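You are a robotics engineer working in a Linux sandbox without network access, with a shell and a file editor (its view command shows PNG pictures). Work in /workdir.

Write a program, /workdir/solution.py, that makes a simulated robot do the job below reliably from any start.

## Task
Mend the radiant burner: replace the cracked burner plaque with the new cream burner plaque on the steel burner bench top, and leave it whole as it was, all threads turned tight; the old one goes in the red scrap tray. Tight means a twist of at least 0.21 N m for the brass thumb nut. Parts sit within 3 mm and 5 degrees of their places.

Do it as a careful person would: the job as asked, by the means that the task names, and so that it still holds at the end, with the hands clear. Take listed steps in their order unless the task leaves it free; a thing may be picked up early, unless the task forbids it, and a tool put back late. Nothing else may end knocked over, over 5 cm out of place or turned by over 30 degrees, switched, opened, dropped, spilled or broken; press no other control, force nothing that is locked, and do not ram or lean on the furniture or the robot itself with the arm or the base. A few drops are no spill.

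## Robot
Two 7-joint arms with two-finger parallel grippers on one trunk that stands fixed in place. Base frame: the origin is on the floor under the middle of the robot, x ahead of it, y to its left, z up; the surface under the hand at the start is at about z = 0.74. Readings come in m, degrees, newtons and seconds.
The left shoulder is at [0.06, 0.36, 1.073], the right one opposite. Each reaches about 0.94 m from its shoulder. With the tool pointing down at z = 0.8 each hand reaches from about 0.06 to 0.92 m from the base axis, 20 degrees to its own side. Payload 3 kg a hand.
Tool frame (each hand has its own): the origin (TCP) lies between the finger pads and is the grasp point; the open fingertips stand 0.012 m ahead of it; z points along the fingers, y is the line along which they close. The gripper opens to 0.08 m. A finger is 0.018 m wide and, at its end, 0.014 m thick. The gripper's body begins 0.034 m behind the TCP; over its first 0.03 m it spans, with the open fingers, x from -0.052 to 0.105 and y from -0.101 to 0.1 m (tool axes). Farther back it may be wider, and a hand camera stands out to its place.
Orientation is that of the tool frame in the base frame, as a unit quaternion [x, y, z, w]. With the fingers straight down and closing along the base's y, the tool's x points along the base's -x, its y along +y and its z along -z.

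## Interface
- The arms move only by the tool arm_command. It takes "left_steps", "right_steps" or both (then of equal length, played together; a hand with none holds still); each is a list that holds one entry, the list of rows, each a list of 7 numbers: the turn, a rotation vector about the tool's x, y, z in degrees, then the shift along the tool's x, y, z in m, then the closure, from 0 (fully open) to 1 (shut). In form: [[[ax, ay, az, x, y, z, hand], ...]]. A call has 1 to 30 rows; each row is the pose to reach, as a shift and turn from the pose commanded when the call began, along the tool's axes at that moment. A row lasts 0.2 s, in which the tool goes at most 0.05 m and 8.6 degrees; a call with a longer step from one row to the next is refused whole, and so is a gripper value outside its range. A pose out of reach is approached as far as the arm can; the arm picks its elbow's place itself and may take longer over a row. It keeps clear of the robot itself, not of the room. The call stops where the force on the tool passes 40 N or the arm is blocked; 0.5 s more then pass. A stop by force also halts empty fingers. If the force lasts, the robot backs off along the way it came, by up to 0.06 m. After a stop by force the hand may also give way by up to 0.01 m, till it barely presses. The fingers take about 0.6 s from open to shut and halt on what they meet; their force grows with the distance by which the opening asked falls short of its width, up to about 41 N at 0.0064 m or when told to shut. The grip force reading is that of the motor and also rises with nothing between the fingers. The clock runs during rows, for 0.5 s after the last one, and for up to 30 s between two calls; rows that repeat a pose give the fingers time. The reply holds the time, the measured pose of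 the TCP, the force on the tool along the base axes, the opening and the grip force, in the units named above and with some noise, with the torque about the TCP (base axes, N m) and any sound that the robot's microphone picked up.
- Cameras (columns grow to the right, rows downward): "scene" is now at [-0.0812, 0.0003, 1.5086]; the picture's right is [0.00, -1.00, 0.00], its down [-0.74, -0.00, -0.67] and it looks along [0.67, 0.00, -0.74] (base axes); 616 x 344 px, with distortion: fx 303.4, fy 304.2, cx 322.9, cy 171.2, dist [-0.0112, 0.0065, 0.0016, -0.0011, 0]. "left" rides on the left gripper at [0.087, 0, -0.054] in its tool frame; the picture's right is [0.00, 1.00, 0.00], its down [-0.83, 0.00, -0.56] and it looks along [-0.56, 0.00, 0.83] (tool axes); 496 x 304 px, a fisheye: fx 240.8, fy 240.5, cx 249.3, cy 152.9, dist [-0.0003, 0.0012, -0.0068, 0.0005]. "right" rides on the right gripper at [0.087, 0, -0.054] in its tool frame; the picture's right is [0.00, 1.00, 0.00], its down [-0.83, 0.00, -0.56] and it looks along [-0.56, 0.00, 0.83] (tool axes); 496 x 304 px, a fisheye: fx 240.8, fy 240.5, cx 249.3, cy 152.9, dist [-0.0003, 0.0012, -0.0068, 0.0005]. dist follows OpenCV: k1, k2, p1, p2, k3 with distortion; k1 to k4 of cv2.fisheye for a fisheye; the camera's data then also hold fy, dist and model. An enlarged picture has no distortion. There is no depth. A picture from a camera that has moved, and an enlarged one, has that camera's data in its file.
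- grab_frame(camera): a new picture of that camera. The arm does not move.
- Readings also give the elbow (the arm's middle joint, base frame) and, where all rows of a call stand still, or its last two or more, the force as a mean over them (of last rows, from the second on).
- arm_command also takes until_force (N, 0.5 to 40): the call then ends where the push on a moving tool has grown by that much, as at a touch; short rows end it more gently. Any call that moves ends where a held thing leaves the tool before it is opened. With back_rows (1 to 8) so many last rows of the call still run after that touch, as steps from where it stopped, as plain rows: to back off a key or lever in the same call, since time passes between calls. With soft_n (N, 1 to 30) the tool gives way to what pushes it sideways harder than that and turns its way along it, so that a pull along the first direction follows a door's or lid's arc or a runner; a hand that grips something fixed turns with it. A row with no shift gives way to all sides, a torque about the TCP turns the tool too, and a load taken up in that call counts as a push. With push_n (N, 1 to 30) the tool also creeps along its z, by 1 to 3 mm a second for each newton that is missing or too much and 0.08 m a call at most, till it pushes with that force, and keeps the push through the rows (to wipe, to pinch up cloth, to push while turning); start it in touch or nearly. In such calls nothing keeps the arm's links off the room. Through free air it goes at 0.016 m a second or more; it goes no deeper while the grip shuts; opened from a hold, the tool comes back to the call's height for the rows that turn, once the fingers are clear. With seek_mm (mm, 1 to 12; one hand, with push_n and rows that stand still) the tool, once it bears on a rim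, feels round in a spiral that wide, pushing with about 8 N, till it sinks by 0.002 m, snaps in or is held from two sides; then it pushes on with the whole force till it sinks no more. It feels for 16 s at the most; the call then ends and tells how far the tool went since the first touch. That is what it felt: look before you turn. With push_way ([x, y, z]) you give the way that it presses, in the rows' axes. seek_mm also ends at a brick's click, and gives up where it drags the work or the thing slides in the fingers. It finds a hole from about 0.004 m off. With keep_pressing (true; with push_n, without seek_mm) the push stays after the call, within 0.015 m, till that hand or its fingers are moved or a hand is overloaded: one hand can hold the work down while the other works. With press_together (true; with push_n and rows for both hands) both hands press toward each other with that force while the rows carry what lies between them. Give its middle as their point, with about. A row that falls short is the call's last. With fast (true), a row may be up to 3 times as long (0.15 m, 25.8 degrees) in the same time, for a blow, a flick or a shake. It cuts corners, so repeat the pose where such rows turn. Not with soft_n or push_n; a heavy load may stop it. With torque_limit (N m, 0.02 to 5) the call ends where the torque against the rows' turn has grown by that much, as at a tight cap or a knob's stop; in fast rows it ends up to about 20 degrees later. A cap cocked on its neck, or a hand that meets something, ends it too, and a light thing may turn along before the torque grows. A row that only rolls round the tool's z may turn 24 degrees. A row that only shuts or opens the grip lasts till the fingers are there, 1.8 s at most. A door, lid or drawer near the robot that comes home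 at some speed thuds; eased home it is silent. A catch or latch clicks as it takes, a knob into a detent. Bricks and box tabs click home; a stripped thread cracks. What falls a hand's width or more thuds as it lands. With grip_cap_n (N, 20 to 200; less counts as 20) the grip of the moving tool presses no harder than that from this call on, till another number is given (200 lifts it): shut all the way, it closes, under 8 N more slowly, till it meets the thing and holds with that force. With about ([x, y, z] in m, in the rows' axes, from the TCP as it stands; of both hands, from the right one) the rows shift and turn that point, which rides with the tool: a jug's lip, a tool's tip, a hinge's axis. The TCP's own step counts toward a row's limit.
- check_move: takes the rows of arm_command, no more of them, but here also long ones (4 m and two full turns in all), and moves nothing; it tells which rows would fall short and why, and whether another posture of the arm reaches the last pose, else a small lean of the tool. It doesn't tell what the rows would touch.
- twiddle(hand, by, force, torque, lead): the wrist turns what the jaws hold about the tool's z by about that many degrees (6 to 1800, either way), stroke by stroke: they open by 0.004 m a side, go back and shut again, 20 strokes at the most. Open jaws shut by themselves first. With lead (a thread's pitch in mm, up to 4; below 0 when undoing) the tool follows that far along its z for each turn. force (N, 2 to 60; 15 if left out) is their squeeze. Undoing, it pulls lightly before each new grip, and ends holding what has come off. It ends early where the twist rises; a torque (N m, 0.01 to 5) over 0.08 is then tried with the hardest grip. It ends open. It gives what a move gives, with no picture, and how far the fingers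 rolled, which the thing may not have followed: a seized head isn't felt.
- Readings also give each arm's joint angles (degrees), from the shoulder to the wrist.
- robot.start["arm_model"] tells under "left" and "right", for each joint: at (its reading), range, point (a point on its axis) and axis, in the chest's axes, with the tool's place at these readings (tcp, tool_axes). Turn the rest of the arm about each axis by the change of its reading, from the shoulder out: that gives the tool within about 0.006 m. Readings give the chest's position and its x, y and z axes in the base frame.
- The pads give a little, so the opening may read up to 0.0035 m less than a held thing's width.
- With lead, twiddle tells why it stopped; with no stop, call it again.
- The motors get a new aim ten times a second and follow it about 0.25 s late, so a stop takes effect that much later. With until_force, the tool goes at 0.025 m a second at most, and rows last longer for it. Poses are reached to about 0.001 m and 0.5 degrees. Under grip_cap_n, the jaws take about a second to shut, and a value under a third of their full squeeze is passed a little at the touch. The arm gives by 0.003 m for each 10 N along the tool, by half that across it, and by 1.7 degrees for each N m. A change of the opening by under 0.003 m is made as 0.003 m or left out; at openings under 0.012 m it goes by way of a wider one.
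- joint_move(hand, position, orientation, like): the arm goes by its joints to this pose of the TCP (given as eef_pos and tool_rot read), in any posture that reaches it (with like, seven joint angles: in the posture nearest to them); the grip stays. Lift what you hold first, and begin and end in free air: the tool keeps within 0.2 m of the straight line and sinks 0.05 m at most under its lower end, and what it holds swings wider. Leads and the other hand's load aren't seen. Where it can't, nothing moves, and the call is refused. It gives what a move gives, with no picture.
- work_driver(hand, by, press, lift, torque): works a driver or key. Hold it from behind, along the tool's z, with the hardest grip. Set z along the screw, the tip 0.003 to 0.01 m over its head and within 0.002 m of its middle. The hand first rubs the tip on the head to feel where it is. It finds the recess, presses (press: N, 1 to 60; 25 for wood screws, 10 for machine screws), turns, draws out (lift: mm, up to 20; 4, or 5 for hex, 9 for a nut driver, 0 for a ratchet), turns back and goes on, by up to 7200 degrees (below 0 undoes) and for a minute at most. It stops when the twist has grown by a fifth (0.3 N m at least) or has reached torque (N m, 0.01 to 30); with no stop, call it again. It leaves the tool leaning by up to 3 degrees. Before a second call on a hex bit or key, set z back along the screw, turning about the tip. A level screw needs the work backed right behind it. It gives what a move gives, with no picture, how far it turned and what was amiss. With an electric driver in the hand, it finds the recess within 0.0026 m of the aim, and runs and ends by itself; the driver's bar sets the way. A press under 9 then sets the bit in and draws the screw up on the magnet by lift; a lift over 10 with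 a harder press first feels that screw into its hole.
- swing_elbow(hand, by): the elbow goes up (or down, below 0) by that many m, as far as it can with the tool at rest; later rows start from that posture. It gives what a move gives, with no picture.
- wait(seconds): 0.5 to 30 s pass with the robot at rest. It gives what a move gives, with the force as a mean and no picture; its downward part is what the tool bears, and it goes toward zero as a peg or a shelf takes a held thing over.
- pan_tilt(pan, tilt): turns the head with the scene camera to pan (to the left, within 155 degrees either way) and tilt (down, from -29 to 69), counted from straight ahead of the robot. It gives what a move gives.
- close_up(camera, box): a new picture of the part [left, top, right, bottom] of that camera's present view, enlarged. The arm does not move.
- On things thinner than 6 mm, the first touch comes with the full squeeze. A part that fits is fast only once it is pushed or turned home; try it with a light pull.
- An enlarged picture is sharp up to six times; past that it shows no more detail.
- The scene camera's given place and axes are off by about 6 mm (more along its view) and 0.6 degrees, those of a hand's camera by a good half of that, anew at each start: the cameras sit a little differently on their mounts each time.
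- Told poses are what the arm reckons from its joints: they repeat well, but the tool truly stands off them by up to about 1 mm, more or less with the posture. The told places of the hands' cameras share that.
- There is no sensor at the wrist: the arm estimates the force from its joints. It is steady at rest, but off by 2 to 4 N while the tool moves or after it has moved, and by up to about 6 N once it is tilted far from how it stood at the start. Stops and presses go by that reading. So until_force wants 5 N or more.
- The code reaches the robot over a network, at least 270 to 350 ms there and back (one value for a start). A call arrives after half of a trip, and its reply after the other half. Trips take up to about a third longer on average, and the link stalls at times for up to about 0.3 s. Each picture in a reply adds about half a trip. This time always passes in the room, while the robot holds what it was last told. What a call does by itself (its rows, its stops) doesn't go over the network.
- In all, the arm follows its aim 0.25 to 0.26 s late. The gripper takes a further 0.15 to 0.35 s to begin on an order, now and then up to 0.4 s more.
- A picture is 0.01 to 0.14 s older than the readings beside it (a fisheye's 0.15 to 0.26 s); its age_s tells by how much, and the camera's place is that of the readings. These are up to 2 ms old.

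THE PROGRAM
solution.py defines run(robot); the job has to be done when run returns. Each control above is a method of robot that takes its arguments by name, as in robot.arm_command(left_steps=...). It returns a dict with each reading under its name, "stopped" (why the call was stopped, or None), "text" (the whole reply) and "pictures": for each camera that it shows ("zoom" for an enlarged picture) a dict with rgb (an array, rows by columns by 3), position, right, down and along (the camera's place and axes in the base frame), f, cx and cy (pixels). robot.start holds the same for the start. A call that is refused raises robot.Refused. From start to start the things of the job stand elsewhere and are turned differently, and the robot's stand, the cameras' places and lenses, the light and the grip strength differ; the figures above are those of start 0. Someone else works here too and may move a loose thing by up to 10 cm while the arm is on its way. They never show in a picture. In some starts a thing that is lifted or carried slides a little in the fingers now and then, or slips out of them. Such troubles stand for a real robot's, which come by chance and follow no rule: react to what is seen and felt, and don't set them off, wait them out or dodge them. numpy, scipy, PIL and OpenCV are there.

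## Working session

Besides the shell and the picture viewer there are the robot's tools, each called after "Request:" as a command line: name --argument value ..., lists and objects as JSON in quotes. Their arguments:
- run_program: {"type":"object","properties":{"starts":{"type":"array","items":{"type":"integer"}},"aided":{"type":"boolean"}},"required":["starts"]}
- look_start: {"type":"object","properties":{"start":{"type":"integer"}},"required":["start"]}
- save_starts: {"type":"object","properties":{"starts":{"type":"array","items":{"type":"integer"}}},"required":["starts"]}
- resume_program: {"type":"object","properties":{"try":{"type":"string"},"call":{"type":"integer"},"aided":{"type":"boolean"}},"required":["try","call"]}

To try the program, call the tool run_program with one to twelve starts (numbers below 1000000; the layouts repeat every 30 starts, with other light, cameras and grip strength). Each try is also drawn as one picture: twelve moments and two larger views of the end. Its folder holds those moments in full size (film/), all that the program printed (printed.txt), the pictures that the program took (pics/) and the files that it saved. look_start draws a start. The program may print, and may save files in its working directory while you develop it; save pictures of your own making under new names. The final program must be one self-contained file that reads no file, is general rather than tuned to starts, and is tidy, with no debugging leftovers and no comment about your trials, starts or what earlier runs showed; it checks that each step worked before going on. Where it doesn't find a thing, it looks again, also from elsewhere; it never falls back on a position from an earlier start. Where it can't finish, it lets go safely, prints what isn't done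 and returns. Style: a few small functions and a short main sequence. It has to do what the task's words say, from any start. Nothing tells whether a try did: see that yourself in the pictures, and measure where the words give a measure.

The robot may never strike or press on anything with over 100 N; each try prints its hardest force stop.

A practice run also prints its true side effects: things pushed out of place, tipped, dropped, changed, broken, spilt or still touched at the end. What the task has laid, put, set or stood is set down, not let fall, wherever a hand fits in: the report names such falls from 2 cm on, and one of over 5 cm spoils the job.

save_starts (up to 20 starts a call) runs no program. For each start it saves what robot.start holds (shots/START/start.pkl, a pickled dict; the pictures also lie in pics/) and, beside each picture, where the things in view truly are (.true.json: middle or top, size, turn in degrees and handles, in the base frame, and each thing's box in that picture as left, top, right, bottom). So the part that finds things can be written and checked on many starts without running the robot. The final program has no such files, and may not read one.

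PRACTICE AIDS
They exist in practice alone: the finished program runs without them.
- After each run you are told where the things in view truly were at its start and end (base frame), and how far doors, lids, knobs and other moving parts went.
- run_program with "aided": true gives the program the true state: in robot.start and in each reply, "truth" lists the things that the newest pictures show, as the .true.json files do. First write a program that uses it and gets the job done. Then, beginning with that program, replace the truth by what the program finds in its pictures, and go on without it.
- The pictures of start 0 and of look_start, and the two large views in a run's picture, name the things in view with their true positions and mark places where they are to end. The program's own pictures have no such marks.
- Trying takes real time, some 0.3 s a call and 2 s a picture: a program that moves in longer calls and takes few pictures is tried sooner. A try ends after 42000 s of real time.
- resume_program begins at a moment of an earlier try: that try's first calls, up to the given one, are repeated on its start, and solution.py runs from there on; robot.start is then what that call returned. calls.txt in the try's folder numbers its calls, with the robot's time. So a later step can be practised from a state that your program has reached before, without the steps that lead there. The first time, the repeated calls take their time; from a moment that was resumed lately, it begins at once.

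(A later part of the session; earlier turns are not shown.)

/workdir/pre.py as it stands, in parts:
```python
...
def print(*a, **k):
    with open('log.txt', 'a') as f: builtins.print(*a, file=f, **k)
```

```bash
cd /workdir; for d in runs/016_*; do echo "== $d"; grep -n -i "left the tool\|stopped" $d/log.txt | cut -c1-200 | head -12; done
```

```text
== runs/016_start30
40:        | stopped in row 6 (right hand): the force on the tool changed by as much as was asked; the commanded pose now lies on the row's line, as far along as the tool got
81:        | stopped in row 6 (left hand): the force on the tool changed by as much as was asked; the commanded pose now lies on the row's line, as far along as the tool got
102:        | stopped in row 6 (left hand): the force on the tool changed by as much as was asked; the commanded pose now lies on the row's line, as far along as the tool got
132:        | stopped in row 5 (right hand): the force on the tool changed by as much as was asked; the commanded pose now lies on the row's line, as far along as the tool got
== runs/016_start31
22:        | stopped in row 6 (right hand): the held thing left the tool; the commanded pose is now the measured one
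41:        | stopped in row 6 (right hand): the force on the tool changed by as much as was asked; the commanded pose now lies on the row's line, as far along as the tool got
82:        | stopped in row 6 (left hand): the force on the tool changed by as much as was asked; the commanded pose now lies on the row's line, as far along as the tool got
109:        | stopped in row 6 (left hand): the force on the tool changed by as much as was asked; the commanded pose now lies on the row's line, as far along as the tool got
140:        | stopped in row 5 (right hand): the force on the tool changed by as much as was asked; the commanded pose now lies on the row's line, as far along as the tool got
170:        | stopped in row 5 (right hand): the force on the tool changed by as much as was asked; the commanded pose now lies on the row's line, as far along as the tool got
174:        | stopped in row 3 (right hand): it sank and bears again, or is held from two sides; the commanded pose is now the measured one
196:        | stopped in row 10 (left hand): the force on the tool changed by as much as was asked; the commanded pose now lies on the row's line, as far along as the tool got
224:        | stopped in row 6 (right hand): the force on the tool changed by as much as was asked; the commanded pose now lies on the row's line, as far along as the tool got
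245:        | stopped in row 4 (left hand): the force on the tool changed by as much as was asked; the commanded pose now lies on the row's line, as far along as the tool got
== runs/016_start33
28:        | stopped in row 6 (right hand): the force on the tool changed by as much as was asked; the commanded pose now lies on the row's line, as far along as the tool got
63:        | stopped in row 6 (left hand): the force on the tool changed by as much as was asked; the commanded pose now lies on the row's line, as far along as the tool got
90:        | stopped in row 5 (left hand): the force on the tool changed by as much as was asked; the commanded pose now lies on the row's line, as far along as the tool got
109:        | stopped in row 6 (right hand): the held thing left the tool; the commanded pose is now the measured one
154:        | stopped in row 5 (right hand): the force on the tool changed by as much as was asked; the commanded pose now lies on the row's line, as far along as the tool got
158:        | stopped in row 3 (right hand): it sank and bears again, or is held from two sides; the commanded pose is now the measured one
184:        | stopped in row 10 (left hand): the force on the tool changed by as much as was asked; the commanded pose now lies on the row's line, as far along as the tool got
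210:        | stopped in row 5 (right hand): the force on the tool changed by as much as was asked; the commanded pose now lies on the row's line, as far along as the tool got
237:        | stopped in row 7 (left hand): the force on the tool changed by as much as was asked; the commanded pose now lies on the row's line, as far along as the tool got
== runs/016_start35
40:        | stopped in row 6 (right hand): the force on the tool changed by as much as was asked; the commanded pose now lies on the row's line, as far along as the tool got
81:        | stopped in row 6 (left hand): the force on the tool changed by as much as was asked; the commanded pose now lies on the row's line, as far along as the tool got
104:        | stopped in row 6 (left hand): the force on the tool changed by as much as was asked; the commanded pose now lies on the row's line, as far along as the tool got
135:        | stopped in row 6 (right hand): the force on the tool changed by as much as was asked; the commanded pose now lies on the row's line, as far along as the tool got
165:        | stopped in row 6 (right hand): the force on the tool changed by as much as was asked; the commanded pose now lies on the row's line, as far along as the tool got
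191:        | stopped in row 10 (left hand): the force on the tool changed by as much as was asked; the commanded pose now lies on the row's line, as far along as the tool got
218:        | stopped in row 7 (right hand): the force on the tool changed by as much as was asked; the commanded pose now lies on the row's line, as far along as the tool got
243:        | stopped in row 7 (left hand): the force on the tool changed by as much as was asked; the commanded pose now lies on the row's line, as far along as the tool got
== runs/016_start36
40:        | stopped in row 6 (right hand): the force on the tool changed by as much as was asked; the commanded pose now lies on the row's line, as far along as the tool got
79:        | stopped in row 6 (left hand): the force on the tool changed by as much as was asked; the commanded pose now lies on the row's line, as far along as the tool got
106:        | stopped in row 6 (left hand): the force on the tool changed by as much as was asked; the commanded pose now lies on the row's line, as far along as the tool got
135:        | stopped in row 6 (right hand): the force on the tool changed by as much as was asked; the commanded pose now lies on the row's line, as far along as the tool got
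148:        | stopped in row 3 (right hand): the held thing left the tool; the commanded pose is now the measured one
203:        | stopped in row 2 (right hand): the force on the tool passed its limit at 49 N (the readings are from after the stop); the commanded pose is now the measured one
205:        | stopped in row 2 (right hand): the force on the tool passed its limit at 66 N (the readings are from after the stop); the commanded pose is now the measured one
207:        | stopped in row 2 (right hand): the force on the tool passed its limit at 64 N (the readings are from after the stop); the commanded pose is now the measured one
209:        | stopped in row 2 (right hand): the force on the tool passed its limit at 51 N (the readings are from after the stop); the commanded pose is now the measured one
211:        | stopped in row 2 (right hand): the force on the tool passed its limit at 49 N (the readings are from after the stop); the commanded pose is now the measured one
== runs/016_start38
40:        | stopped in row 6 (right hand): the force on the tool changed by as much as was asked; the commanded pose now lies on the row's line, as far along as the tool got
81:        | stopped in row 6 (left hand): the force on the tool changed by as much as was asked; the commanded pose now lies on the row's line, as far along as the tool got
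108:        | stopped in row 6 (left hand): the force on the tool changed by as much as was asked; the commanded pose now lies on the row's line, as far along as the tool got
139:        | stopped in row 6 (right hand): the force on the tool changed by as much as was asked; the commanded pose now lies on the row's line, as far along as the tool got
152:        | stopped in row 3 (right hand): the held thing left the tool; the commanded pose is now the measured one
== runs/016_start39
40:        | stopped in row 6 (right hand): the force on the tool changed by as much as was asked; the commanded pose now lies on the row's line, as far along as the tool got
81:        | stopped in row 6 (left hand): the force on the tool changed by as much as was asked; the commanded pose now lies on the row's line, as far along as the tool got
108:        | stopped in row 6 (left hand): the force on the tool changed by as much as was asked; the commanded pose now lies on the row's line, as far along as the tool got
134:        | stopped in row 6 (right hand): the force on the tool changed by as much as was asked; the commanded pose now lies on the row's line, as far along as the tool got
167:        | stopped in row 6 (right hand): the force on the tool changed by as much as was asked; the commanded pose now lies on the row's line, as far along as the tool got
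193:        | stopped in row 10 (left hand): the force on the tool changed by as much as was asked; the commanded pose now lies on the row's line, as far along as the tool got
219:        | stopped in row 6 (right hand): the force on the tool changed by as much as was asked; the commanded pose now lies on the row's line, as far along as the tool got
246:        | stopped in row 6 (left hand): the force on the tool changed by as much as was asked; the commanded pose now lies on the row's line, as far along as the tool got
== runs/016_start40
40:        | stopped in row 6 (right hand): the force on the tool changed by as much as was asked; the commanded pose now lies on the row's line, as far along as the tool got
81:        | stopped in row 6 (left hand): the force on the tool changed by as much as was asked; the commanded pose now lies on the row's line, as far along as the tool got
104:        | stopped in row 6 (left hand): the force on the tool changed by as much as was asked; the commanded pose now lies on the row's line, as far along as the tool got
180:        | stopped in row 3 (left hand): the held thing left the tool; the commanded pose is now the measured one
198:        | stopped in row 12 (right hand): the force on the tool passed its limit at 49 N (the readings are from after the stop); the commanded pose is now the measured one
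201:        | stopped in row 2 (right hand): the force on the tool passed its limit at 129 N (the readings are from after the stop); the commanded pose is now the measured one
203:        | stopped in row 2 (right hand): the force on the tool passed its limit at 54 N (the readings are from after the stop); the commanded pose is now the measured one
205:        | stopped in row 2 (right hand): the force on the tool passed its limit at 48 N (the readings are from after the stop); the commanded pose is now the measured one
207:        | stopped in row 2 (right hand): the force on the tool passed its limit at 50 N (the readings are from after the stop); the commanded pose is now the measured one
209:        | stopped in row 2 (right hand): the force on the tool passed its limit at 54 N (the readings are from after the stop); the commanded pose is now the measured one
214:        | stopped in row 6 (right hand): the force on the tool passed its limit at 50 N (the readings are from after the stop); the commanded pose is now the measured one
217:        | stopped in row 3 (right hand): the held thing left the tool; the commanded pose is now the measured one
== runs/016_start41
40:        | stopped in row 6 (right hand): the force on the tool changed by as much as was asked; the commanded pose now lies on the row's line, as far along as the tool got
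80:        | stopped in row 5 (left hand): the force on the tool passed its limit at 40 N (the readings are from after the stop); the commanded pose is now the measured one
94:        | stopped in row 3 (left hand): the held thing left the tool; the commanded pose is now the measured one
137:        | stopped in row 3 (right hand): the force on the tool changed by as much as was asked; the commanded pose now lies on the row's line, as far along as the tool got
168:        | stopped in row 1 (right hand): the force on the tool passed its limit at 40 N (the readings are from after the stop); the commanded pose is now the measured one
171:        | stopped in row 3 (right hand): the force on the tool changed by as much as was asked; the commanded pose now lies on the row's line, as far along as the tool got
183:        | stopped in row 2 (left hand): the force on the tool passed its limit at 99 N (the readings are from after the stop); the commanded pose is now the measured one
185:        | stopped in row 1 (left hand): the force on the tool passed its limit at 40 N (the readings are from after the stop); the commanded pose is now the measured one
188:        | stopped in row 1 (left hand): the force on the tool passed its limit at 62 N (the readings are from after the stop); the commanded pose is now the measured one
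203:        | stopped in row 7 (left hand): the force on the tool changed by as much as was asked; the commanded pose now lies on the row's line, as far along as the tool got
231:        | stopped in row 5 (right hand): the force on the tool changed by as much as was asked; the commanded pose now lies on the row's line, as far along as the tool got
246:        | stopped in row 3 (left hand): the held thing left the tool; the commanded pose is now the measured one
== runs/016_start42
40:        | stopped in row 6 (right hand): the force on the tool changed by as much as was asked; the commanded pose now lies on the row's line, as far along as the tool got
81:        | stopped in row 6 (left hand): the force on the tool changed by as much as was asked; the commanded pose now lies on the row's line, as far along as the tool got
107:        | stopped in row 6 (left hand): the force on the tool changed by as much as was asked; the commanded pose now lies on the row's line, as far along as the tool got
138:        | stopped in row 6 (right hand): the force on the tool changed by as much as was asked; the commanded pose now lies on the row's line, as far along as the tool got
171:        | stopped in row 6 (right hand): the force on the tool changed by as much as was asked; the commanded pose now lies on the row's line, as far along as the tool got
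194:        | stopped in row 10 (left hand): the force on the tool changed by as much as was asked; the commanded pose now lies on the row's line, as far along as the tool got
205:        | stopped in row 3 (right hand): the force on the tool passed its limit at 40 N (the readings are from after the stop); the commanded pose is now the measured one
208:        | stopped in row 1 (right hand): the force on the tool passed its limit at 55 N (the readings are from after the stop); the commanded pose is now the measured one
218:        | stopped in row 5 (right hand): the force on the tool changed by as much as was asked; the commanded pose now lies on the row's line, as far along as the tool got
244:        | stopped in row 6 (left hand): the force on the tool changed by as much as was asked; the commanded pose now lies on the row's line, as far along as the tool got
== runs/016_start43
20:        | stopped in row 6 (right hand): the held thing left the tool; the commanded pose is now the measured one
== runs/016_start45
23:        | stopped in row 6 (right hand): the held thing left the tool; the commanded pose is now the measured one
82:        | stopped in row 6 (left hand): the force on the tool changed by as much as was asked; the commanded pose now lies on the row's line, as far along as the tool got
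109:        | stopped in row 6 (left hand): the force on the tool changed by as much as was asked; the commanded pose now lies on the row's line, as far along as the tool got
154:        | stopped in row 12 (right hand): the held thing left the tool; the commanded pose is now the measured one
198:        | stopped in row 6 (left hand): the force on the tool changed by as much as was asked; the commanded pose now lies on the row's line, as far along as the tool got
```

```bash
cd /workdir; for d in runs/016_*; do echo "== $d"; grep -B2 -A3 "left the tool" $d/log.txt | cut -c1-170 | sed 's/ lean .* w / w /; s/ J .*//' ; done
```

```text
== runs/016_start30
== runs/016_start31
   INHAND nutR [-0.9 -0.1  7.2] dyaw -30.3 tilt 0
 124.7 r go [ 0.495  -0.02    0.8462] 0  -> [ 0.5041 -0.0207  0.8462] yaw -2.9 w 0.0000 ff 31 F [1.7, -1.4, 1.1] Tz 0.12
        | stopped in row 6 (right hand): the held thing left the tool; the commanded pose is now the measured one
   INHAND nutR [-33.   -1.1  95.2] dyaw -42.1 tilt 17
 126.0 r go [ 0.495 -0.02   0.77 ] -3  -> [ 0.4945 -0.0199  0.77  ] yaw -3.0 w 0.0000 ff 31 F [1.9, -2.7, 0.7] Tz 0.20
   INHAND nutR [-44.5   0.3  21.2] dyaw -43.0 tilt 0
== runs/016_start33
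   INHAND old [ 1.2 -0.2 12.8] dyaw 0.0 tilt 0
 329.0 r go [ 0.653 -0.309  0.85 ] -8  -> [ 0.6371 -0.1659  0.8506] yaw 46.7 w 0.0000 ff 31 F [-0.6, 0.7, 0.7] Tz -0.07
        | stopped in row 6 (right hand): the held thing left the tool; the commanded pose is now the measured one
   INHAND old [ 0.9 -7.3 83.6] dyaw -53.7 tilt 90
 332.0 r go [ 0.653 -0.309  0.85 ] -8  -> [ 0.6527 -0.3088  0.8502] yaw -8.1 w 0.0000 ff 32 F [-1.1, 2.9, -0.6] Tz -0.17
   INHAND old [ 30.  133.6  83.7] dyaw 1.1 tilt 90
== runs/016_start35
== runs/016_start36
 371.2 r grip  -> [ 0.5545 -0.0821  0.7614] yaw -31.3 w 0.0534 ff 39 F [-0.7, -1.3, -0.5] Tz 0.15
 372.7 r go [ 0.555 -0.082  0.85 ] -31  -> [ 0.5546 -0.0824  0.8488] yaw -31.3 w 0.0205 ff 0 F [0.7, -1.1, -1.1] Tz -0.03
        | stopped in row 3 (right hand): the held thing left the tool; the commanded pose is now the measured one
   INHAND new [-0.1 -0.1 99.8] dyaw -0.7 tilt 0
 376.9 r go [ 0.725 -0.004  0.85 ] 90  -> [ 0.7253 -0.0037  0.8502] yaw 90.2 w 0.0000 ff 28 F [0.6, 0.0, 0.0] Tz -0.11
   INHAND new [ 77.2 170.5 101.6] dyaw 57.8 tilt 0
== runs/016_start38
 354.9 r grip  -> [0.5456 0.1744 0.7621] yaw 101.8 w 0.0534 ff 38 F [0.2, -0.4, 0.9] Tz -0.03
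 356.5 r go [0.545 0.174 0.85 ] 102  -> [0.5445 0.1743 0.8501] yaw 101.8 w 0.0354 ff 0 F [1.4, 0.3, 0.1] Tz -0.06
        | stopped in row 3 (right hand): the held thing left the tool; the commanded pose is now the measured one
   INHAND new [  0.5   0.  101.1] dyaw 1.2 tilt 0
 358.5 r go [0.675 0.046 0.85 ] 90  -> [0.6747 0.0454 0.8499] yaw 89.9 w 0.0000 ff 31 F [-1.3, 2.2, 1.2] Tz 0.03
   INHAND new [-128.3  129.7  101.3] dyaw 13.1 tilt 0
== runs/016_start39
== runs/016_start40
 431.3 l grip  -> [0.4653 0.0094 0.7658] yaw -90.0 w 0.0118 ff 38 F [-0.5, 2.9, 1.6] Tz 0.04
 433.9 l go [0.465 0.01  0.855] -90  -> [0.465  0.0104 0.8503] yaw -90.0 w 0.0000 ff 29 F [-1.7, -1.6, 2.1] Tz -0.08
        | stopped in row 3 (left hand): the held thing left the tool; the commanded pose is now the measured one
   INHAND frame [-1.4  2.5 95.3] dyaw 0.0 tilt 0
 439.9 l go [ 0.675 -0.01   0.855] -90  -> [ 0.675  -0.0094  0.8549] yaw -90.0 w 0.0000 ff 28 F [-2.3, 0.1, 3.4] Tz -0.12
   INHAND frame [  18.1 -208.   100. ] dyaw 0.0 tilt 0
--
   INHAND nutR [17.7  3.6 95.1] dyaw -63.7 tilt 0
 486.1 r go [ 0.675 -0.172  0.837] 31  -> [ 0.6352 -0.1676  0.8402] yaw 30.9 w 0.0000 ff 28 F [2.2, -1.7, 1.2] Tz -0.16
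        | stopped in row 3 (right hand): the held thing left the tool; the commanded pose is now the measured one
   INHAND nutR [77.8 47.5 92.3] dyaw -63.9 tilt 3
 487.3 r go [ 0.675 -0.172  0.837] 31  -> [ 0.6751 -0.1723  0.8374] yaw 31.0 w 0.0000 ff 28 F [0.9, -1.1, 2.6] Tz -0.08
   INHAND nutR [110.2  72.6  88.8] dyaw -64.0 tilt 3
== runs/016_start41
   INHAND frame [ 0.7  0.5 24.6] dyaw 0.0 tilt 1
 291.1 l go [0.405 0.19  0.85 ] -90  -> [0.5963 0.1895 0.8495] yaw -90.0 w 0.0000 ff 18 F [-1.7, 1.7, -1.0] Tz 0.06
        | stopped in row 3 (left hand): the held thing left the tool; the commanded pose is now the measured one
   INHAND frame [ 1.6 74.6 36.6] dyaw 0.0 tilt 0
 293.1 l go [0.405 0.19  0.79 ] -90  -> [0.4045 0.19   0.7904] yaw -90.0 w 0.0000 ff 19 F [-0.5, 1.5, -1.5] Tz 0.13
   INHAND frame [  0.9 266.6 -21.1] dyaw 0.0 tilt 0
--
 488.5 l grip  -> [0.5444 0.3785 0.7543] yaw 0.2 w 0.0264 ff 37 F [-0.2, 0.7, -1.0] Tz 0.13
 490.0 l go [0.545 0.379 0.845] 0  -> [0.5451 0.3799 0.845 ] yaw 0.2 w 0.0000 ff 29 F [-1.5, 0.9, -2.9] Tz 0.06
        | stopped in row 3 (left hand): the held thing left the tool; the commanded pose is now the measured one
   INHAND nutL [-44.2 -18.1  95.8] dyaw 79.8 tilt 180
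 492.1 l go [0.675 0.352 0.845] 45  -> [0.6746 0.3521 0.8452] yaw 45.0 w 0.0000 ff 29 F [-2.1, 0.4, -1.0] Tz -0.03
   INHAND nutL [53.  67.3 96.6] dyaw 35.0 tilt 180
== runs/016_start42
== runs/016_start43
 117.9 r grip  -> [ 0.7251 -0.1714  0.8245] yaw -45.0 w 0.0274 ff 37 F [0.8, -0.5, 1.5] Tz 0.22
 119.8 r go [ 0.7251 -0.1714  0.8465] -45 {'until_force': 8} -> [ 0.7251 -0.1712  0.8459] yaw -45.0 w 0.0000 ff 28 F [1.3, -0.1, 0.3] Tz 0.15
        | stopped in row 6 (right hand): the held thing left the tool; the commanded pose is now the measured one
   INHAND nutR [-0.4 -0.6 28.9] dyaw -28.0 tilt 0
 122.3 r go [ 0.595  -0.2     0.8459] 0  -> [ 0.5945 -0.2     0.8459] yaw 0.0 w 0.0000 ff 29 F [2.5, -0.7, 0.3] Tz 0.13
   INHAND nutR [-130.3   27.9   29.8] dyaw -73.0 tilt 0
== runs/016_start45
 127.2 r go [ 0.595  -0.12    0.8457] 0  -> [ 0.5945 -0.1201  0.8465] yaw 0.1 w 0.0000 ff 29 F [1.3, 0.5, 2.1] Tz 0.20
        | heard: thud
        | stopped in row 6 (right hand): the held thing left the tool; the commanded pose is now the measured one
   INHAND nutR [12.9 99.1 95.6] dyaw 66.9 tilt 173
 128.4 r go [ 0.595 -0.12   0.77 ] 0  -> [ 0.595  -0.1203  0.7703] yaw 0.0 w 0.0000 ff 30 F [0.3, -1.0, 1.7] Tz 0.03
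   INHAND nutR [17.  99.3 21.1] dyaw -88.0 tilt 180
--
   INHAND new [ 1.   0.2 12.2] dyaw 0.2 tilt 0
 369.3 r go [ 0.725 -0.054  0.85 ] 90  -> [ 0.7176 -0.0622  0.8516] yaw 86.9 w 0.0309 ff 0 F [2.8, -1.2, 1.0] Tz -0.05
        | stopped in row 12 (right hand): the held thing left the tool; the commanded pose is now the measured one
   INHAND new [ 15.6  69.6 100.8] dyaw 17.1 tilt 2
 370.5 r go [ 0.725 -0.054  0.825] 87  -> [ 0.7244 -0.0542  0.8247] yaw 86.9 w 0.0000 ff 27 F [0.5, -0.2, 2.3] Tz 0.04
   INHAND new [23.9 76.  75.9] dyaw 16.1 tilt 0
```

```bash
cd /workdir; for d in runs/016_*; do echo "== $d"; grep INHAND $d/log.txt | python3 -c "
import sys,re
prev=None;out=[]
for l in sys.stdin:
    m=re.match(r'\s*INHAND (\w+) \[(.*)\] dyaw (\S+) tilt (\S+)',l)
    k=m[1]; v=[float(x) for x in m[2].split()]+[float(m[3]),float(m[4])]
    if 'nut' in k: v[3]=0
    if prev is None or prev[0]!=k or max(abs(a-b) for a,b in zip(v,prev[1]))>1.0:
        out.append(('\n'+k+' ' if prev is None or prev[0]!=k else '-> ')+str(v)); prev=(k,v)
print(' '.join(out)[:1800])
"; done
```

```text
== runs/016_start30

nutR [-0.2, -0.5, 8.4, 0, 0.0] 
nutL [0.3, 0.6, 6.9, 0, 0.0] -> [-0.4, 0.5, 5.8, 0, 0.0] 
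frame [-0.6, 0.2, 11.0, 0.6, 0.0] 
old [-0.1, 0.6, 12.2, 0.0, 0.0] -> [0.6, -0.0, 19.2, 0.2, 1.0] 
new [12.6, -99.0, 100.5, -0.8, 0.0] -> [176.2, 68.1, 101.9, 14.8, 0.0] -> [175.0, 69.1, 76.2, 14.8, 0.0] -> [175.6, 68.7, 74.3, 14.8, 0.0] -> [174.7, 69.0, 66.1, 14.8, 0.0] -> [175.0, 68.6, 64.6, 14.8, 0.0] -> [174.4, 68.4, 66.1, 14.8, 0.0] -> [174.3, 68.3, 48.6, 14.8, 0.0] 
frame [0.7, 0.5, 9.4, -0.2, 0.0] -> [0.3, 0.2, 10.5, 0.0, 1.0] 
nutR [-0.0, 0.2, 5.7, 0, 0.0] 
nutL [-0.5, -0.3, 6.1, 0, 0.0]
== runs/016_start31

nutR [-0.9, -0.1, 7.2, 0, 0.0] -> [-33.0, -1.1, 95.2, 0, 17.0] -> [-44.5, 0.3, 21.2, 0, 0.0] -> [-43.4, 0.3, 17.4, 0, 0.0] -> [-44.4, 0.1, 18.8, 0, 0.0] -> [-44.2, -0.3, 17.4, 0, 0.0] -> [-44.3, -0.3, 18.8, 0, 0.0] -> [-43.8, -0.0, 3.0, 0, 0.0] 
nutL [0.4, -0.3, 6.6, 0, 1.0] 
frame [0.8, 0.1, 9.6, 0.1, 0.0] 
old [-0.8, 0.0, 13.1, -0.4, 1.0] -> [-0.6, -0.6, 19.2, 0.1, 1.0] 
new [0.1, 0.2, 12.6, -0.1, 0.0] -> [0.6, -1.0, 13.4, 0.4, 0.0] 
frame [0.5, -0.0, 10.1, -0.1, 0.0] 
nutR [0.6, -0.4, 6.0, 0, 0.0] -> [1.2, -0.1, 9.8, 0, 1.0] 
nutL [-0.2, -0.4, 5.7, 0, 0.0]
== runs/016_start33

nutR [0.3, 0.0, 6.2, 0, 0.0] -> [0.3, -1.2, 7.0, 0, 0.0] 
nutL [-0.5, 0.1, 8.2, 0, 0.0] 
frame [-0.1, -0.2, 9.7, 0.5, 0.0] -> [-0.4, 0.3, 16.0, 0.4, 0.0] -> [-0.1, -0.3, 14.9, 0.5, 0.0] -> [-0.1, 0.9, 14.9, 0.6, 0.0] 
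old [0.6, -0.4, 13.4, -0.2, 0.0] -> [0.9, -7.3, 83.6, -53.7, 90.0] -> [30.0, 133.6, 83.7, 1.1, 90.0] -> [31.1, 134.8, 11.5, 1.3, 90.0] -> [30.8, 133.6, 9.6, 1.1, 90.0] -> [28.6, 134.2, 12.2, 0.7, 90.0] -> [30.6, 134.6, 9.8, 1.1, 90.0] -> [29.9, 133.6, -5.8, 1.1, 90.0] 
new [0.7, -0.3, 12.8, 0.1, 0.0] 
frame [0.9, -0.1, 10.9, 0.0, 0.0] -> [0.6, 1.0, 10.7, 0.2, 0.0] 
nutR [0.3, -0.5, 5.2, 0, 0.0] -> [2.1, -0.2, 5.3, 0, 1.0] 
nutL [0.2, 0.3, 6.3, 0, 1.0]
== runs/016_start35

nutR [-0.6, -0.1, 8.2, 0, 0.0] 
nutL [-0.0, -0.6, 7.3, 0, 0.0] -> [-0.4, 0.5, 7.2, 0, 0.0] 
frame [0.5, 0.3, 10.5, 0.0, 1.0] 
old [-0.9, -0.2, 14.2, -0.1, 1.0] 
new [-0.9, 0.3, 12.7, 0.2, 0.0] 
frame [-0.5, -0.4, 11.1, -0.2, 1.0] 
nutR [-0.8, 0.1, 5.9, 0, 0.0] 
nutL [-0.1, 0.7, 5.9, 0, 0.0]
== runs/016_start36

nutR [1.1, -0.0, 7.0, 0, 1.0] -> [-0.0, -0.4, 6.4, 0, 0.0] 
nutL [0.3, -0.7, 8.2, 0, 0.0] -> [-0.4, 0.9, 7.2, 0, 1.0] 
frame [0.5, 0.1, 10.1, -0.1, 0.0] 
old [-0.4, -0.9, 13.2, 0.1, 1.0] -> [-1.6, -0.5, 12.7, 0.5, 1.0] 
new [-0.1, -0.1, 99.8, -0.7, 0.0] -> [77.2, 170.5, 101.6, 57.8, 0.0] -> [78.0, 169.3, 75.4, 58.0, 0.0] -> [78.3, 170.3, 76.5, 58.0, 0.0] -> [76.3, 170.6, 75.8, 57.5, 0.0] -> [78.5, 170.4, 76.4, 58.0, 0.0] -> [77.8, 169.9, 64.6, 58.0, 0.0] -> [77.7, 170.0, 65.8, 58.0, 0.0] -> [78.2, 169.1, 47.7, 58.0, 0.0] 
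frame [-0.0, -0.5, 9.9, -0.2, 1.0] 
nutR [0.2, 0.1, 90.9, 0, 90.0] -> [-170.2, 50.1, 91.4, 0, 90.0] -> [-169.7, 50.8, 83.0, 0, 90.0] -> [-171.0, 52.5, 82.8, 0, 90.0] -> [-169.1, 51.3, 82.9, 0, 90.0] -> [-169.5, 52.2, 64.4, 0, 90.0] 
nutL [-1.3, 0.4, 5.6, 0, 0.0]
== runs/016_start38

nutR [-0.0, 0.3, 6.1, 0, 0.0] 
nutL [-0.4, 0.8, 6.9, 0, 1.0] -> [-0.0, -0.3, 7.2, 0, 1.0] 
frame [0.5, 0.2, 10.3, -0.2, 0.0] 
old [-0.8, -0.1, 13.5, -0.3, 0.0] 
new [0.5, 0.0, 101.1, 1.2, 0.0] -> [-128.3, 129.7, 101.3, 13.1, 0.0] -> [-127.4, 130.4, 76.5, 13.0, 0.0] -> [-128.4, 129.2, 75.7, 13.0, 0.0] -> [-128.6, 130.6, 74.4, 13.0, 0.0] -> [-127.4, 130.2, 65.7, 13.0, 0.0] -> [-128.5, 128.9, 64.6, 13.0, 0.0] -> [-127.3, 130.6, 65.7, 13.2, 0.0] -> [-128.2, 130.0, 49.2, 13.0, 0.0] 
frame [-0.3, 0.0, 10.7, -0.2, 1.0] 
nutR [0.1, -0.5, 6.1, 0, 0.0] 
nutL [-0.2, 0.2, 6.6, 0, 0.0]
== runs/016_start39

nutR [0.7, -0.4, 6.2, 0, 0.0] 
nutL [0.1, 0.7, 7.1, 0, 0.0] -> [0.3, -0.4, 7.0, 0, 0.0] 
frame [0.0, 0.2, 11.4, 0.5, 0.0] 
old [0.0, 0.4, 13.8, 0.2, 0.0] -> [-0.2, -0.3, 18.0, -0.4, 0.0] 
new [-0.3, -0.1, 13.0, 0.2, 0.0] 
frame [-1.0, -0.6, 10.4, 0.0, 0.0] 
nutR [-0.5, -0.0, 6.0, 0, 0.0] 
nutL [0.8, 0.1, 5.8, 0, 0.0] -> [1.0, 0.4, 9.5, 0, 0.0]
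== runs/016_start40

nutR [0.8, -0.6, 7.1, 0, 0.0] 
nutL [0.5, -0.4, 6.9, 0, 0.0] 
frame [-0.8, -0.0, 10.7, -0.2, 1.0] 
old [0.2, -0.2, 12.0, -0.2, 1.0] 
new [45.2, 82.1, 100.6, 1.8, 0.0] -> [137.8, 317.0, 102.6, -61.8, 0.0] -> [139.5, 316.2, 74.3, -62.0, 0.0] -> [137.8, 315.9, 76.0, -61.9, 0.0] -> [141.0, 314.4, 77.3, -61.4, 0.0] -> [141.8, 315.0, 62.6, -61.4, 0.0] -> [142.2, 314.4, 65.0, -61.4, 0.0] -> [141.8, 314.5, 49.2, -61.4, 0.0] 
frame [-1.4, 2.5, 95.3, 0.0, 0.0] -> [18.1, -208.0, 100.0, 0.0, 0.0] -> [19.0, -208.2, 93.4, 0.0, 0.0] -> [20.2, -208.2, 93.1, 0.0, 0.0] -> [18.7, -207.9, 92.9, 0.0, 0.0] -> [19.3, -208.2, 65.2, 0.0, 0.0] 
nutR [-4.9, 0.4, 87.1, 0, 0.0] -> [17.7, 3.6, 95.1, 0, 0.0] -> [77.8, 47.5, 92.3, 0, 3.0] -> [110.2, 72.6, 88.8, 0, 3.0] -> [111.6, 70.7, 87.5, 0, 3.0] -> [110.4, 72.0, 88.8, 0, 3.0] -> [111.7, 72.3, 72.3, 0, 3.0] 
nutL [0.1, -0.2, 6.5, 0, 0.0]
== runs/016_start41

nutR [0.4, -0.2, 7.3, 0, 0.0] 
nutL [0.7, 0.2, 6.9, 0, 0.0] -> [0.4, 0.0, 9.3, 0, 0.0] 
frame [0.7, 0.5, 24.6, 0.0, 1.0] -> [1.6, 74.6, 36.6, 0.0, 0.0] -> [0.9, 266.6, -21.1, 0.0, 0.0] -> [0.7, 265.7, -37.9, 0.0, 0.0] -> [1.4, 265.8, -34.1, 0.0, 0.0] -> [0.1, 266.1, -35.2, 0.0, 0.0] -> [1.9, 265.8, -50.5, 0.2, 0.0] 
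old [-0.2, 0.2, 29.9, 0.0, 0.0] -> [0.1, -0.4, 62.2, 0.0, 0.0] -> [-194.3, -144.0, 60.4, -17.7, 0.0] -> [-194.8, -145.8, 60.8, -18.1, 0.0] -> [-194.1, -145.4, -10.1, -18.1, 0.0] -> [-195.3, -145.4, -9.9, -18.0, 0.0] -> [-194.3, -146.6, -10.7, -18.3, 0.0] -> [-193.2, -147.6, -12.0, -18.6, 0.0] 
new [0.8, 0.2, 13.1, 0.2, 0.0] 
frame [3.6, 0.3, 2.1, 0.3, 7.0] 
nutR [-0.8, 0.4, 6.3, 0, 0.0] 
nutL [-44.2, -18.1, 95.8, 0, 180.0] -> [53.0, 67.3, 96.6, 0, 180.0] -> [55.2, 68.2, 87.3, 0, 180.0] -> [52.7, 68.0, 88.2, 0, 180.0] -> [54.0, 67.0, 87.9, 0, 180.0] -> [53.7, 68.2, 87.3, 0, 180.0] -> [53.7, 68.2, 70.7, 0, 180.0]
== runs/016_start42

nutR [0.6, -0.3, 6.4, 0, 0.0] 
nutL [0.5, -0.2, 7.1, 0, 0.0] -> [-0.6, -0.5, 7.1, 0, 0.0] -> [-0.3, 0.6, 7.6, 0, 0.0] 
frame [0.4, 0.5, 10.4, -0.4, 0.0] 
old [-0.0, 0.4, 12.2, 0.2, 1.0] 
new [-0.0, 0.0, 13.1, 0.1, 0.0] 
frame [0.5, -0.3, 10.9, -0.2, 0.0] 
nutR [7.4, 9.7, 80.3, 0, 0.0] -> [-160.9, 96.1, 96.0, 0, 0.0] -> [-160.9, 95.6, 88.1, 0, 0.0] -> [-161.3, 95.9, 80.1, 0, 0.0] 
nutL [-0.2, -0.0, 6.0, 0, 0.0]
== runs/016_start43

nutR [-0.4, -0.6, 28.9, 0, 0.0] -> [-130.3, 27.9, 29.8, 0, 0.0] -> [-129.2, 28.8, -47.6, 0, 0.0] -> [-130.9, 27.0, -46.8, 0, 0.0] -> [-129.8, 28.9, -46.4, 0, 0.0] -> [-130.0, 28.3, -47.9, 0, 0.0] -> [-130.4, 27.1, -49.7, 0, 0.0] -> [-129.7, 29.0, -50.8, 0, 0.0] -> [-129.3, 28.9, -49.6, 0, 0.0] -> [-129.9, 28.7, -50.7, 0, 0.0] -> [-130.4, 26.8, -64.0, 0, 0.0]
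== runs/016_start45

nutR [0.4, 0.3, 7.7, 0, 0.0] -> [12.9, 99.1, 95.6, 0, 173.0] -> [17.0, 99.3, 21.1, 0, 180.0] -> [16.5, 98.2, 21.0, 0, 180.0] -> [17.2, 99.5, 21.5, 0, 180.0] -> [17.5, 99.3, 17.9, 0, 180.0] -> [17.0, 98.0, 18.2, 0, 180.0] -> [17.2, 99.2, 17.8, 0, 180.0] -> [16.7, 99.2, 2.7, 0, 180.0] 
nutL [0.6, 0.2, 6.7, 0, 0.0] 
frame [-0.5, 0.2, 11.3, 0.2, 0.0] 
old [0.3, -0.4, 11.8, 0.1, 1.0] 
new [1.0, 0.2, 12.2, 0.2, 0.0] -> [15.6, 69.6, 100.8, 17.1, 2.0] -> [23.9, 76.0, 75.9, 16.1, 0.0] -> [25.0, 77.1, 76.0, 16.1, 0.0] -> [23.9, 77.9, 75.6, 16.1, 0.0] -> [23.8, 75.9, 75.7, 16.1, 0.0] -> [23.9, 77.1, 66.0, 16.1, 0.0] -> [24.9, 76.9, 64.0, 16.1, 0.0] -> [23.7, 76.9, 65.8, 16.1, 0.0] -> [24.8, 77.1, 64.2, 16.1, 0.0] -> [23.9, 76.7, 49.6, 16.1, 0.0] 
frame [-0.1, -0.1, 10.3, -0.2, 0.0] -> [-0.2, -0.6, 10.7, -0.2, 3.0] 
nutR [0.8, -0.0, 6.1, 0, 180.0] 
nutL [-0.2, -0.4, 5.4, 0, 0.0]
```

```bash
cd /workdir; ls runs/016_start36 | grep -v pkl; f(){ sed -n "$2" runs/016_start$1/log.txt | cut -c1-190 | sed 's/ lean .* w / w /; s/ J .*//'; echo; }; f 36 32,44p; f 36 186,204p; f 42 34,44p; f 42 198,212p; f 41 72,96p
```

```text
calls.txt
film
film.png
log.txt
pics
printed.txt
solution.py
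   INHAND nutR [ 0.7 -0.4  6.7] dyaw -26.9 tilt 0
 135.8 r go [0.595 0.04  0.767] -0  -> [0.5949 0.0393 0.7664] yaw -0.1 w 0.0271 ff 39 F [-0.6, 0.2, -1.0] Tz 0.00
   INHAND nutR [ 0.9 -0.3  6.4] dyaw -26.9 tilt 0
 137.0 r go [0.595 0.04  0.767] -0  -> [0.5957 0.0406 0.7671] yaw -0.1 w 0.0271 ff 39 F [0.1, 0.0, -1.4] Tz -0.12
   INHAND nutR [ 0.7 -0.6  7.1] dyaw -26.9 tilt 0
 138.1 r go [0.595 0.04  0.767] -0  -> [0.595  0.0396 0.7674] yaw -0.1 w 0.0271 ff 39 F [-0.3, -1.0, -1.1] Tz -0.02
   INHAND nutR [-0.  -0.6  6.4] dyaw -26.9 tilt 0
 140.4 r go [0.595 0.04  0.751] -0 {'until_force': 7} -> [0.595  0.0401 0.7557] yaw -0.1 w 0.0271 ff 39 F [0.4, -0.5, 0.0] Tz 0.00
        | stopped in row 6 (right hand): the force on the tool changed by as much as was asked; the commanded pose now lies on the row's line, as far along as the tool got
   INHAND nutR [-0.  -0.1  6.7] dyaw -26.9 tilt 0
 142.0 r grip  -> [0.595  0.0401 0.7557] yaw -0.1 w 0.0483 ff 0 F [0.4, -0.5, -0.1] Tz 0.01
 143.3 r go [0.595 0.04  0.8  ] -0  -> [0.5948 0.0399 0.7995] yaw -0.1 w 0.0483 ff 0 F [-1.0, -0.9, -2.6] Tz 0.05
 145.3 r go [0.5948 0.0399 0.88  ] -0  -> [0.5943 0.04   0.88  ] yaw -0.1 w 0.0483 ff 0 F [0.5, -0.2, -0.7] Tz -0.08

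   INHAND frame [0.4 0.3 9.8] dyaw -0.2 tilt 0
 466.1 l go [0.725 0.09  0.848] -90  -> [0.7259 0.0902 0.8482] yaw -89.9 w 0.0120 ff 39 F [1.5, 0.2, -1.7] Tz 0.05
   INHAND frame [ 0.8  0.1 10.2] dyaw -0.1 tilt 1
 468.3 l go [0.725 0.09  0.848] -90  -> [0.7246 0.0898 0.8477] yaw -89.9 w 0.0120 ff 39 F [-0.2, -0.8, -0.8] Tz -0.07
   INHAND frame [ 0.2  0.4 10.7] dyaw -0.1 tilt 0
 471.0 l go [0.725 0.09  0.848] -90  -> [0.725  0.0899 0.8486] yaw -89.8 w 0.0120 ff 39 F [1.3, -0.2, -1.8] Tz 0.05
   INHAND frame [ 0.1 -0.  10.6] dyaw -0.2 tilt 0
 475.4 l go [0.725 0.09  0.82 ] -90 {'until_force': 7} -> [0.7251 0.0905 0.8194] yaw -89.8 w 0.0120 ff 39 F [1.5, -1.0, -1.4] Tz -0.09
   INHAND frame [ 0.5 -0.1 10.4] dyaw -0.2 tilt 0
 478.6 l grip  -> [0.7251 0.0902 0.8194] yaw -89.8 w 0.0481 ff 0 F [1.0, 0.5, 1.0] Tz 0.10
 481.0 l go [0.725 0.09  0.9  ] -90  -> [0.7253 0.0902 0.9003] yaw -89.8 w 0.0481 ff 0 F [0.5, 0.0, 0.5] Tz -0.03
(array([0.724, 0.091, 0.755]), -90.0, 0)
 485.9 l go [0.7253 0.0902 0.9003] -90  -> [0.7253 0.0902 0.9003] yaw -89.8 w 0.0481 ff 0 F [1.1, 0.4, 1.1] Tz -0.20
 491.1 l go [0.42 0.52 1.  ] 0  -> [0.4201 0.5205 0.9971] yaw -0.0 w 0.0481 ff 0 F [0.4, 0.3, 0.2] Tz 0.00
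 495.0 r go [ 0.725 -0.072  0.86 ] 0  -> [ 0.7273 -0.0754  0.857 ] yaw -1.5 w 0.0271 ff 0 F [-3.4, -3.6, -19.5] Tz -0.65
 497.5 r go [0.595 0.04  0.86 ] 0  -> [0.5921 0.039  0.863 ] yaw 0.0 w 0.0271 ff 0 F [-2.3, -4.0, -19.7] Tz -0.84
 499.6 r go [0.595 0.04  0.8  ] 0  -> [0.5954 0.0453 0.8188] yaw 0.9 w 0.0481 ff 0 F [0.3, -0.2, -1.0] Tz -0.13
        | stopped in row 2 (right hand): the force on the tool passed its limit at 49 N (the readings are from after the stop); the commanded pose is now the measured one
 501.3 r go [0.59  0.043 0.755] 1  -> [0.5925 0.0444 0.8012] yaw 0.8 w 0.0481 ff 0 F [-1.2, 1.3, 2.9] Tz -0.01

   INHAND nutR [0.3 0.4 6.8] dyaw -30.9 tilt 0
 136.6 r go [ 0.495 -0.02   0.767] -0  -> [ 0.4944 -0.0192  0.7679] yaw -0.1 w 0.0272 ff 38 F [0.0, -1.7, 0.5] Tz -0.01
   INHAND nutR [0.4 0.2 6.9] dyaw -30.9 tilt 0
 137.7 r go [ 0.495 -0.02   0.767] -0  -> [ 0.4958 -0.0205  0.7665] yaw -0.1 w 0.0272 ff 38 F [0.4, 0.1, 0.6] Tz -0.11
   INHAND nutR [0.7 0.5 6.5] dyaw -30.9 tilt 0
 139.9 r go [ 0.495 -0.02   0.751] -0 {'until_force': 7} -> [ 0.4953 -0.0203  0.7558] yaw -0.1 w 0.0272 ff 38 F [0.2, -0.8, 2.7] Tz -0.01
        | stopped in row 6 (right hand): the force on the tool changed by as much as was asked; the commanded pose now lies on the row's line, as far along as the tool got
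   INHAND nutR [0.3 0.3 6.8] dyaw -30.9 tilt 0
 141.5 r grip  -> [ 0.4953 -0.0203  0.7557] yaw -0.1 w 0.0483 ff 0 F [0.6, -0.6, 2.0] Tz -0.02
 142.8 r go [ 0.495 -0.02   0.8  ] -0  -> [ 0.4948 -0.0199  0.8002] yaw -0.1 w 0.0483 ff 0 F [0.2, -1.4, 1.9] Tz 0.02
 144.7 r go [ 0.4948 -0.0199  0.88  ] -0  -> [ 0.4943 -0.0198  0.8804] yaw 0.0 w 0.0483 ff 0 F [0.4, -2.1, 0.3] Tz 0.10

(array([0.625, 0.14 , 0.813]), -90.0, 0)
 429.4 l go [0.6252 0.14   0.9004] -90  -> [0.6251 0.14   0.9   ] yaw -90.3 w 0.0478 ff 0 F [1.7, 0.9, -0.7] Tz 0.37
 432.7 l go [0.42 0.52 1.  ] 0  -> [0.4201 0.5203 1.    ] yaw 0.1 w 0.0478 ff 0 F [-0.3, 1.6, -0.9] Tz 0.37
 437.1 r go [ 0.625 -0.022  0.86 ] 0  -> [ 0.6241 -0.0227  0.8588] yaw 0.0 w 0.0485 ff 0 F [0.5, 0.3, -0.4] Tz 0.13
 440.1 r go [ 0.495 -0.02   0.86 ] 0  -> [ 0.4952 -0.02    0.8589] yaw 0.3 w 0.0485 ff 0 F [-0.7, -2.5, 1.3] Tz 0.09
 442.1 r go [ 0.495 -0.02   0.8  ] 0  -> [ 0.4945 -0.0195  0.8001] yaw -0.1 w 0.0485 ff 0 F [1.1, -1.1, 1.6] Tz 0.09
 444.2 r go [0.469 0.056 0.755] -0  -> [0.4773 0.032  0.7701] yaw -0.1 w 0.0485 ff 0 F [0.1, -1.4, 2.8] Tz 0.01
        | stopped in row 3 (right hand): the force on the tool passed its limit at 40 N (the readings are from after the stop); the commanded pose is now the measured one
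 445.2 r go [0.469 0.056 0.755] -0  -> [0.4725 0.0599 0.7694] yaw -0.1 w 0.0485 ff 0 F [0.5, -3.6, 29.4] Tz 0.07
 446.5 r go [0.469 0.056 0.755] -0  -> [0.4728 0.0611 0.7693] yaw -0.0 w 0.0483 ff 0 F [2.1, -3.2, 3.7] Tz 0.06
        | stopped in row 1 (right hand): the force on the tool passed its limit at 55 N (the readings are from after the stop); the commanded pose is now the measured one
 447.6 r go [0.469 0.056 0.755] -0  -> [0.4723 0.0591 0.7696] yaw 0.1 w 0.0486 ff 1 F [-1.7, 0.0, 28.9] Tz 0.12
 449.4 r grip  -> [0.4734 0.059  0.7702] yaw -0.2 w 0.0000 ff 26 F [0.8, 0.7, 30.1] Tz 0.08
 450.8 r go [0.469 0.056 0.845] -0  -> [0.4648 0.0521 0.8293] yaw -0.2 w 0.0000 ff 26 F [0.2, -0.3, -0.9] Tz 0.06
   INHAND nutR [ 7.4  9.7 80.3] dyaw -29.8 tilt 0

   INHAND nutL [0.8 0.1 9. ] dyaw 45.5 tilt 0
 264.7 l go [0.545 0.38  0.767] -0  -> [0.5456 0.3798 0.7667] yaw -0.5 w 0.0264 ff 37 F [-2.0, 0.9, -0.8] Tz 0.15
   INHAND nutL [0.6 0.2 9.7] dyaw 45.5 tilt 0
 265.8 l go [0.545 0.38  0.767] -0  -> [0.5445 0.3808 0.7678] yaw -0.3 w 0.0264 ff 37 F [-1.3, 0.2, -0.3] Tz -0.08
   INHAND nutL [0.5 0.1 9.8] dyaw 45.3 tilt 0
 266.8 l go [0.545 0.38  0.767] -0  -> [0.5458 0.38   0.7664] yaw -0.3 w 0.0264 ff 37 F [-1.1, 0.7, -0.3] Tz 0.16
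   INHAND nutL [ 0.8 -0.1  9.4] dyaw 45.3 tilt 0
 268.6 l go [0.545 0.38  0.751] -0 {'until_force': 7} -> [0.5452 0.3793 0.7582] yaw -0.3 w 0.0264 ff 37 F [-3.1, -0.3, 4.1] Tz 0.30
        | stopped in row 5 (left hand): the force on the tool passed its limit at 40 N (the readings are from after the stop); the commanded pose is now the measured one
   INHAND nutL [ 0.3 -0.3  9.2] dyaw 45.3 tilt 0
 270.1 l grip  -> [0.5451 0.3793 0.7581] yaw -0.3 w 0.0476 ff 0 F [-1.5, 0.4, -0.7] Tz 0.13
 271.3 l go [0.545 0.38  0.8  ] -0  -> [0.5449 0.3803 0.8   ] yaw -0.5 w 0.0476 ff 0 F [-1.7, 0.1, -1.4] Tz 0.06
 273.8 l go [0.5449 0.3803 0.88  ] -0  -> [0.5445 0.3797 0.8792] yaw -0.5 w 0.0476 ff 0 F [-0.5, 0.8, -0.1] Tz 0.11
 276.6 l go [0.42 0.52 1.  ] 0  -> [0.4213 0.5196 1.0011] yaw 0.0 w 0.0476 ff 0 F [-1.2, 0.8, -1.1] Tz 0.11
 280.6 l go [0.675 0.19  0.9  ] -90  -> [0.674  0.1903 0.8998] yaw -90.1 w 0.0476 ff 0 F [-0.9, 0.7, -0.7] Tz 0.30
 282.5 l go [0.675 0.19  0.824] -90  -> [0.6755 0.1901 0.8245] yaw -90.2 w 0.0476 ff 0 F [-2.3, 0.3, -0.1] Tz 0.06
 283.6 l go [0.675 0.19  0.824] -90  -> [0.6743 0.1902 0.8234] yaw -90.0 w 0.0476 ff 0 F [-2.4, 0.1, 0.1] Tz 0.18
 284.6 l go [0.675 0.19  0.824] -90  -> [0.6748 0.1902 0.8239] yaw -90.0 w 0.0476 ff 0 F [-2.3, -0.2, 0.1] Tz 0.24
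 286.5 l grip  -> [0.6754 0.1901 0.8246] yaw -90.0 w 0.0116 ff 36 F [-1.6, 1.1, -0.4] Tz 0.10
 289.0 l go [0.675 0.19  0.85 ] -90  -> [0.6746 0.1903 0.8496] yaw -90.0 w 0.0112 ff 37 F [-2.5, 0.4, -3.2] Tz -0.07
   INHAND frame [ 0.7  0.5 24.6] dyaw 0.0 tilt 1
 291.1 l go [0.405 0.19  0.85 ] -90  -> [0.5963 0.1895 0.8495] yaw -90.0 w 0.0000 ff 18 F [-1.7, 1.7, -1.0] Tz 0.06
        | stopped in row 3 (left hand): the held thing left the tool; the commanded pose is now the measured one
   INHAND frame [ 1.6 74.6 36.6] dyaw 0.0 tilt 0
 293.1 l go [0.405 0.19  0.79 ] -90  -> [0.4045 0.19   0.7904] yaw -90.0 w 0.0000 ff 19 F [-0.5, 1.5, -1.5] Tz 0.13
```

```bash
cd /workdir; cat pk.py mont.py; cat runs/016_start31/printed.txt | head -30; ls runs/016_start36/*.pkl | xargs -n1 basename | tr '\n' ' '
```

```text
import sys,pickle,glob,cv2,numpy as np
from mont import mont
def load(f): return pickle.load(open(f,'rb'))
if __name__=='__main__':
    ims=[]
    for f in sys.argv[3:]:
        im=load(f)['pic']['rgb'][...,::-1].copy(); cv2.putText(im,f.split('/')[-2][4:]+' '+f.split('/')[-1][:-4],(4,14),0,0.5,(0,255,255),1); ims.append(im)
    mont(ims,'/tmp/m.png',int(sys.argv[1]),int(sys.argv[2]))
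import sys,cv2,numpy as np
def mont(files,out,cols=2,w=760):
    ims=[]
    for f in files:
        im=cv2.imread(f) if isinstance(f,str) else f
        im=cv2.resize(im,(w,int(im.shape[0]*w/im.shape[1])),interpolation=cv2.INTER_CUBIC)
        if isinstance(f,str): cv2.putText(im,f.split('/')[-1],(4,14),0,0.5,(0,255,255),1)
        ims.append(im)
    rows=[]
    for i in range(0,len(ims),cols):
        r=ims[i:i+cols]; h=max(x.shape[0] for x in r)
        r=[cv2.copyMakeBorder(x,0,h-x.shape[0],0,0,0) for x in r]+[np.zeros((h,w,3),np.uint8)]*(cols-len(r))
        rows.append(np.hstack(r))
    cv2.imwrite(out,np.vstack(rows))
if __name__=='__main__':
    mont(sys.argv[3:],'/tmp/m.png',int(sys.argv[1]),int(sys.argv[2]))
d001_scene.pkl d002_scenez.pkl d003_nutR_cal.pkl d004_nutR_cal.pkl d005_nutR_cal.pkl d006_nutR_cal.pkl d007_nutR_cal.pkl d008_nutR_cal.pkl d009_nutR_cal.pkl d010_nutR_around.pkl d011_nutR_held.pkl d012_nutR_held.pkl d013_nutR_bench.pkl d014_nutL_cal.pkl d015_nutL_cal.pkl d016_nutL_cal.pkl d017_nutL_cal.pkl d018_nutL_cal.pkl d019_nutL_cal.pkl d020_nutL_cal.pkl d021_nutL_around.pkl d022_nutL_held.pkl d023_nutL_held.pkl d024_nutL_bench.pkl d025_frame_on.pkl d026_frame_held.pkl d027_frame_held.pkl d028_frame_held.pkl d029_frame_bench0.pkl d030_frame_end.pkl d031_frame_end.pkl d032_scenez.pkl d033_old.pkl d034_mid.pkl d035_old_held.pkl d036_old_tray.pkl d037_tray.pkl d038_new.pkl d039_new.pkl d040_new_held.pkl d041_new_held.pkl d042_new_in.pkl d043_scenez.pkl d044_frame_bench0.pkl d045_frame_held.pkl d046_frame_on.pkl d047_stud.pkl d048_nutR_bench.pkl d049_nutR_bench.pkl d050_nutR_held.pkl d051_nutR_onstud.pkl d052_stud.pkl d053_nutL_bench.pkl d054_nutL_bench.pkl d055_nutL_held.pkl d056_nutL_onstud.pkl 
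```

```bash
cd /workdir; python3 pk.py 5 380 runs/016_start35/d00[3-9]* runs/016_start35/d01[0-3]* runs/016_start35/d04[789]* runs/016_start35/d05[01]* runs/016_start45/d04[89]* runs/016_start45/d05[01]*
```

```text
(no output)
```

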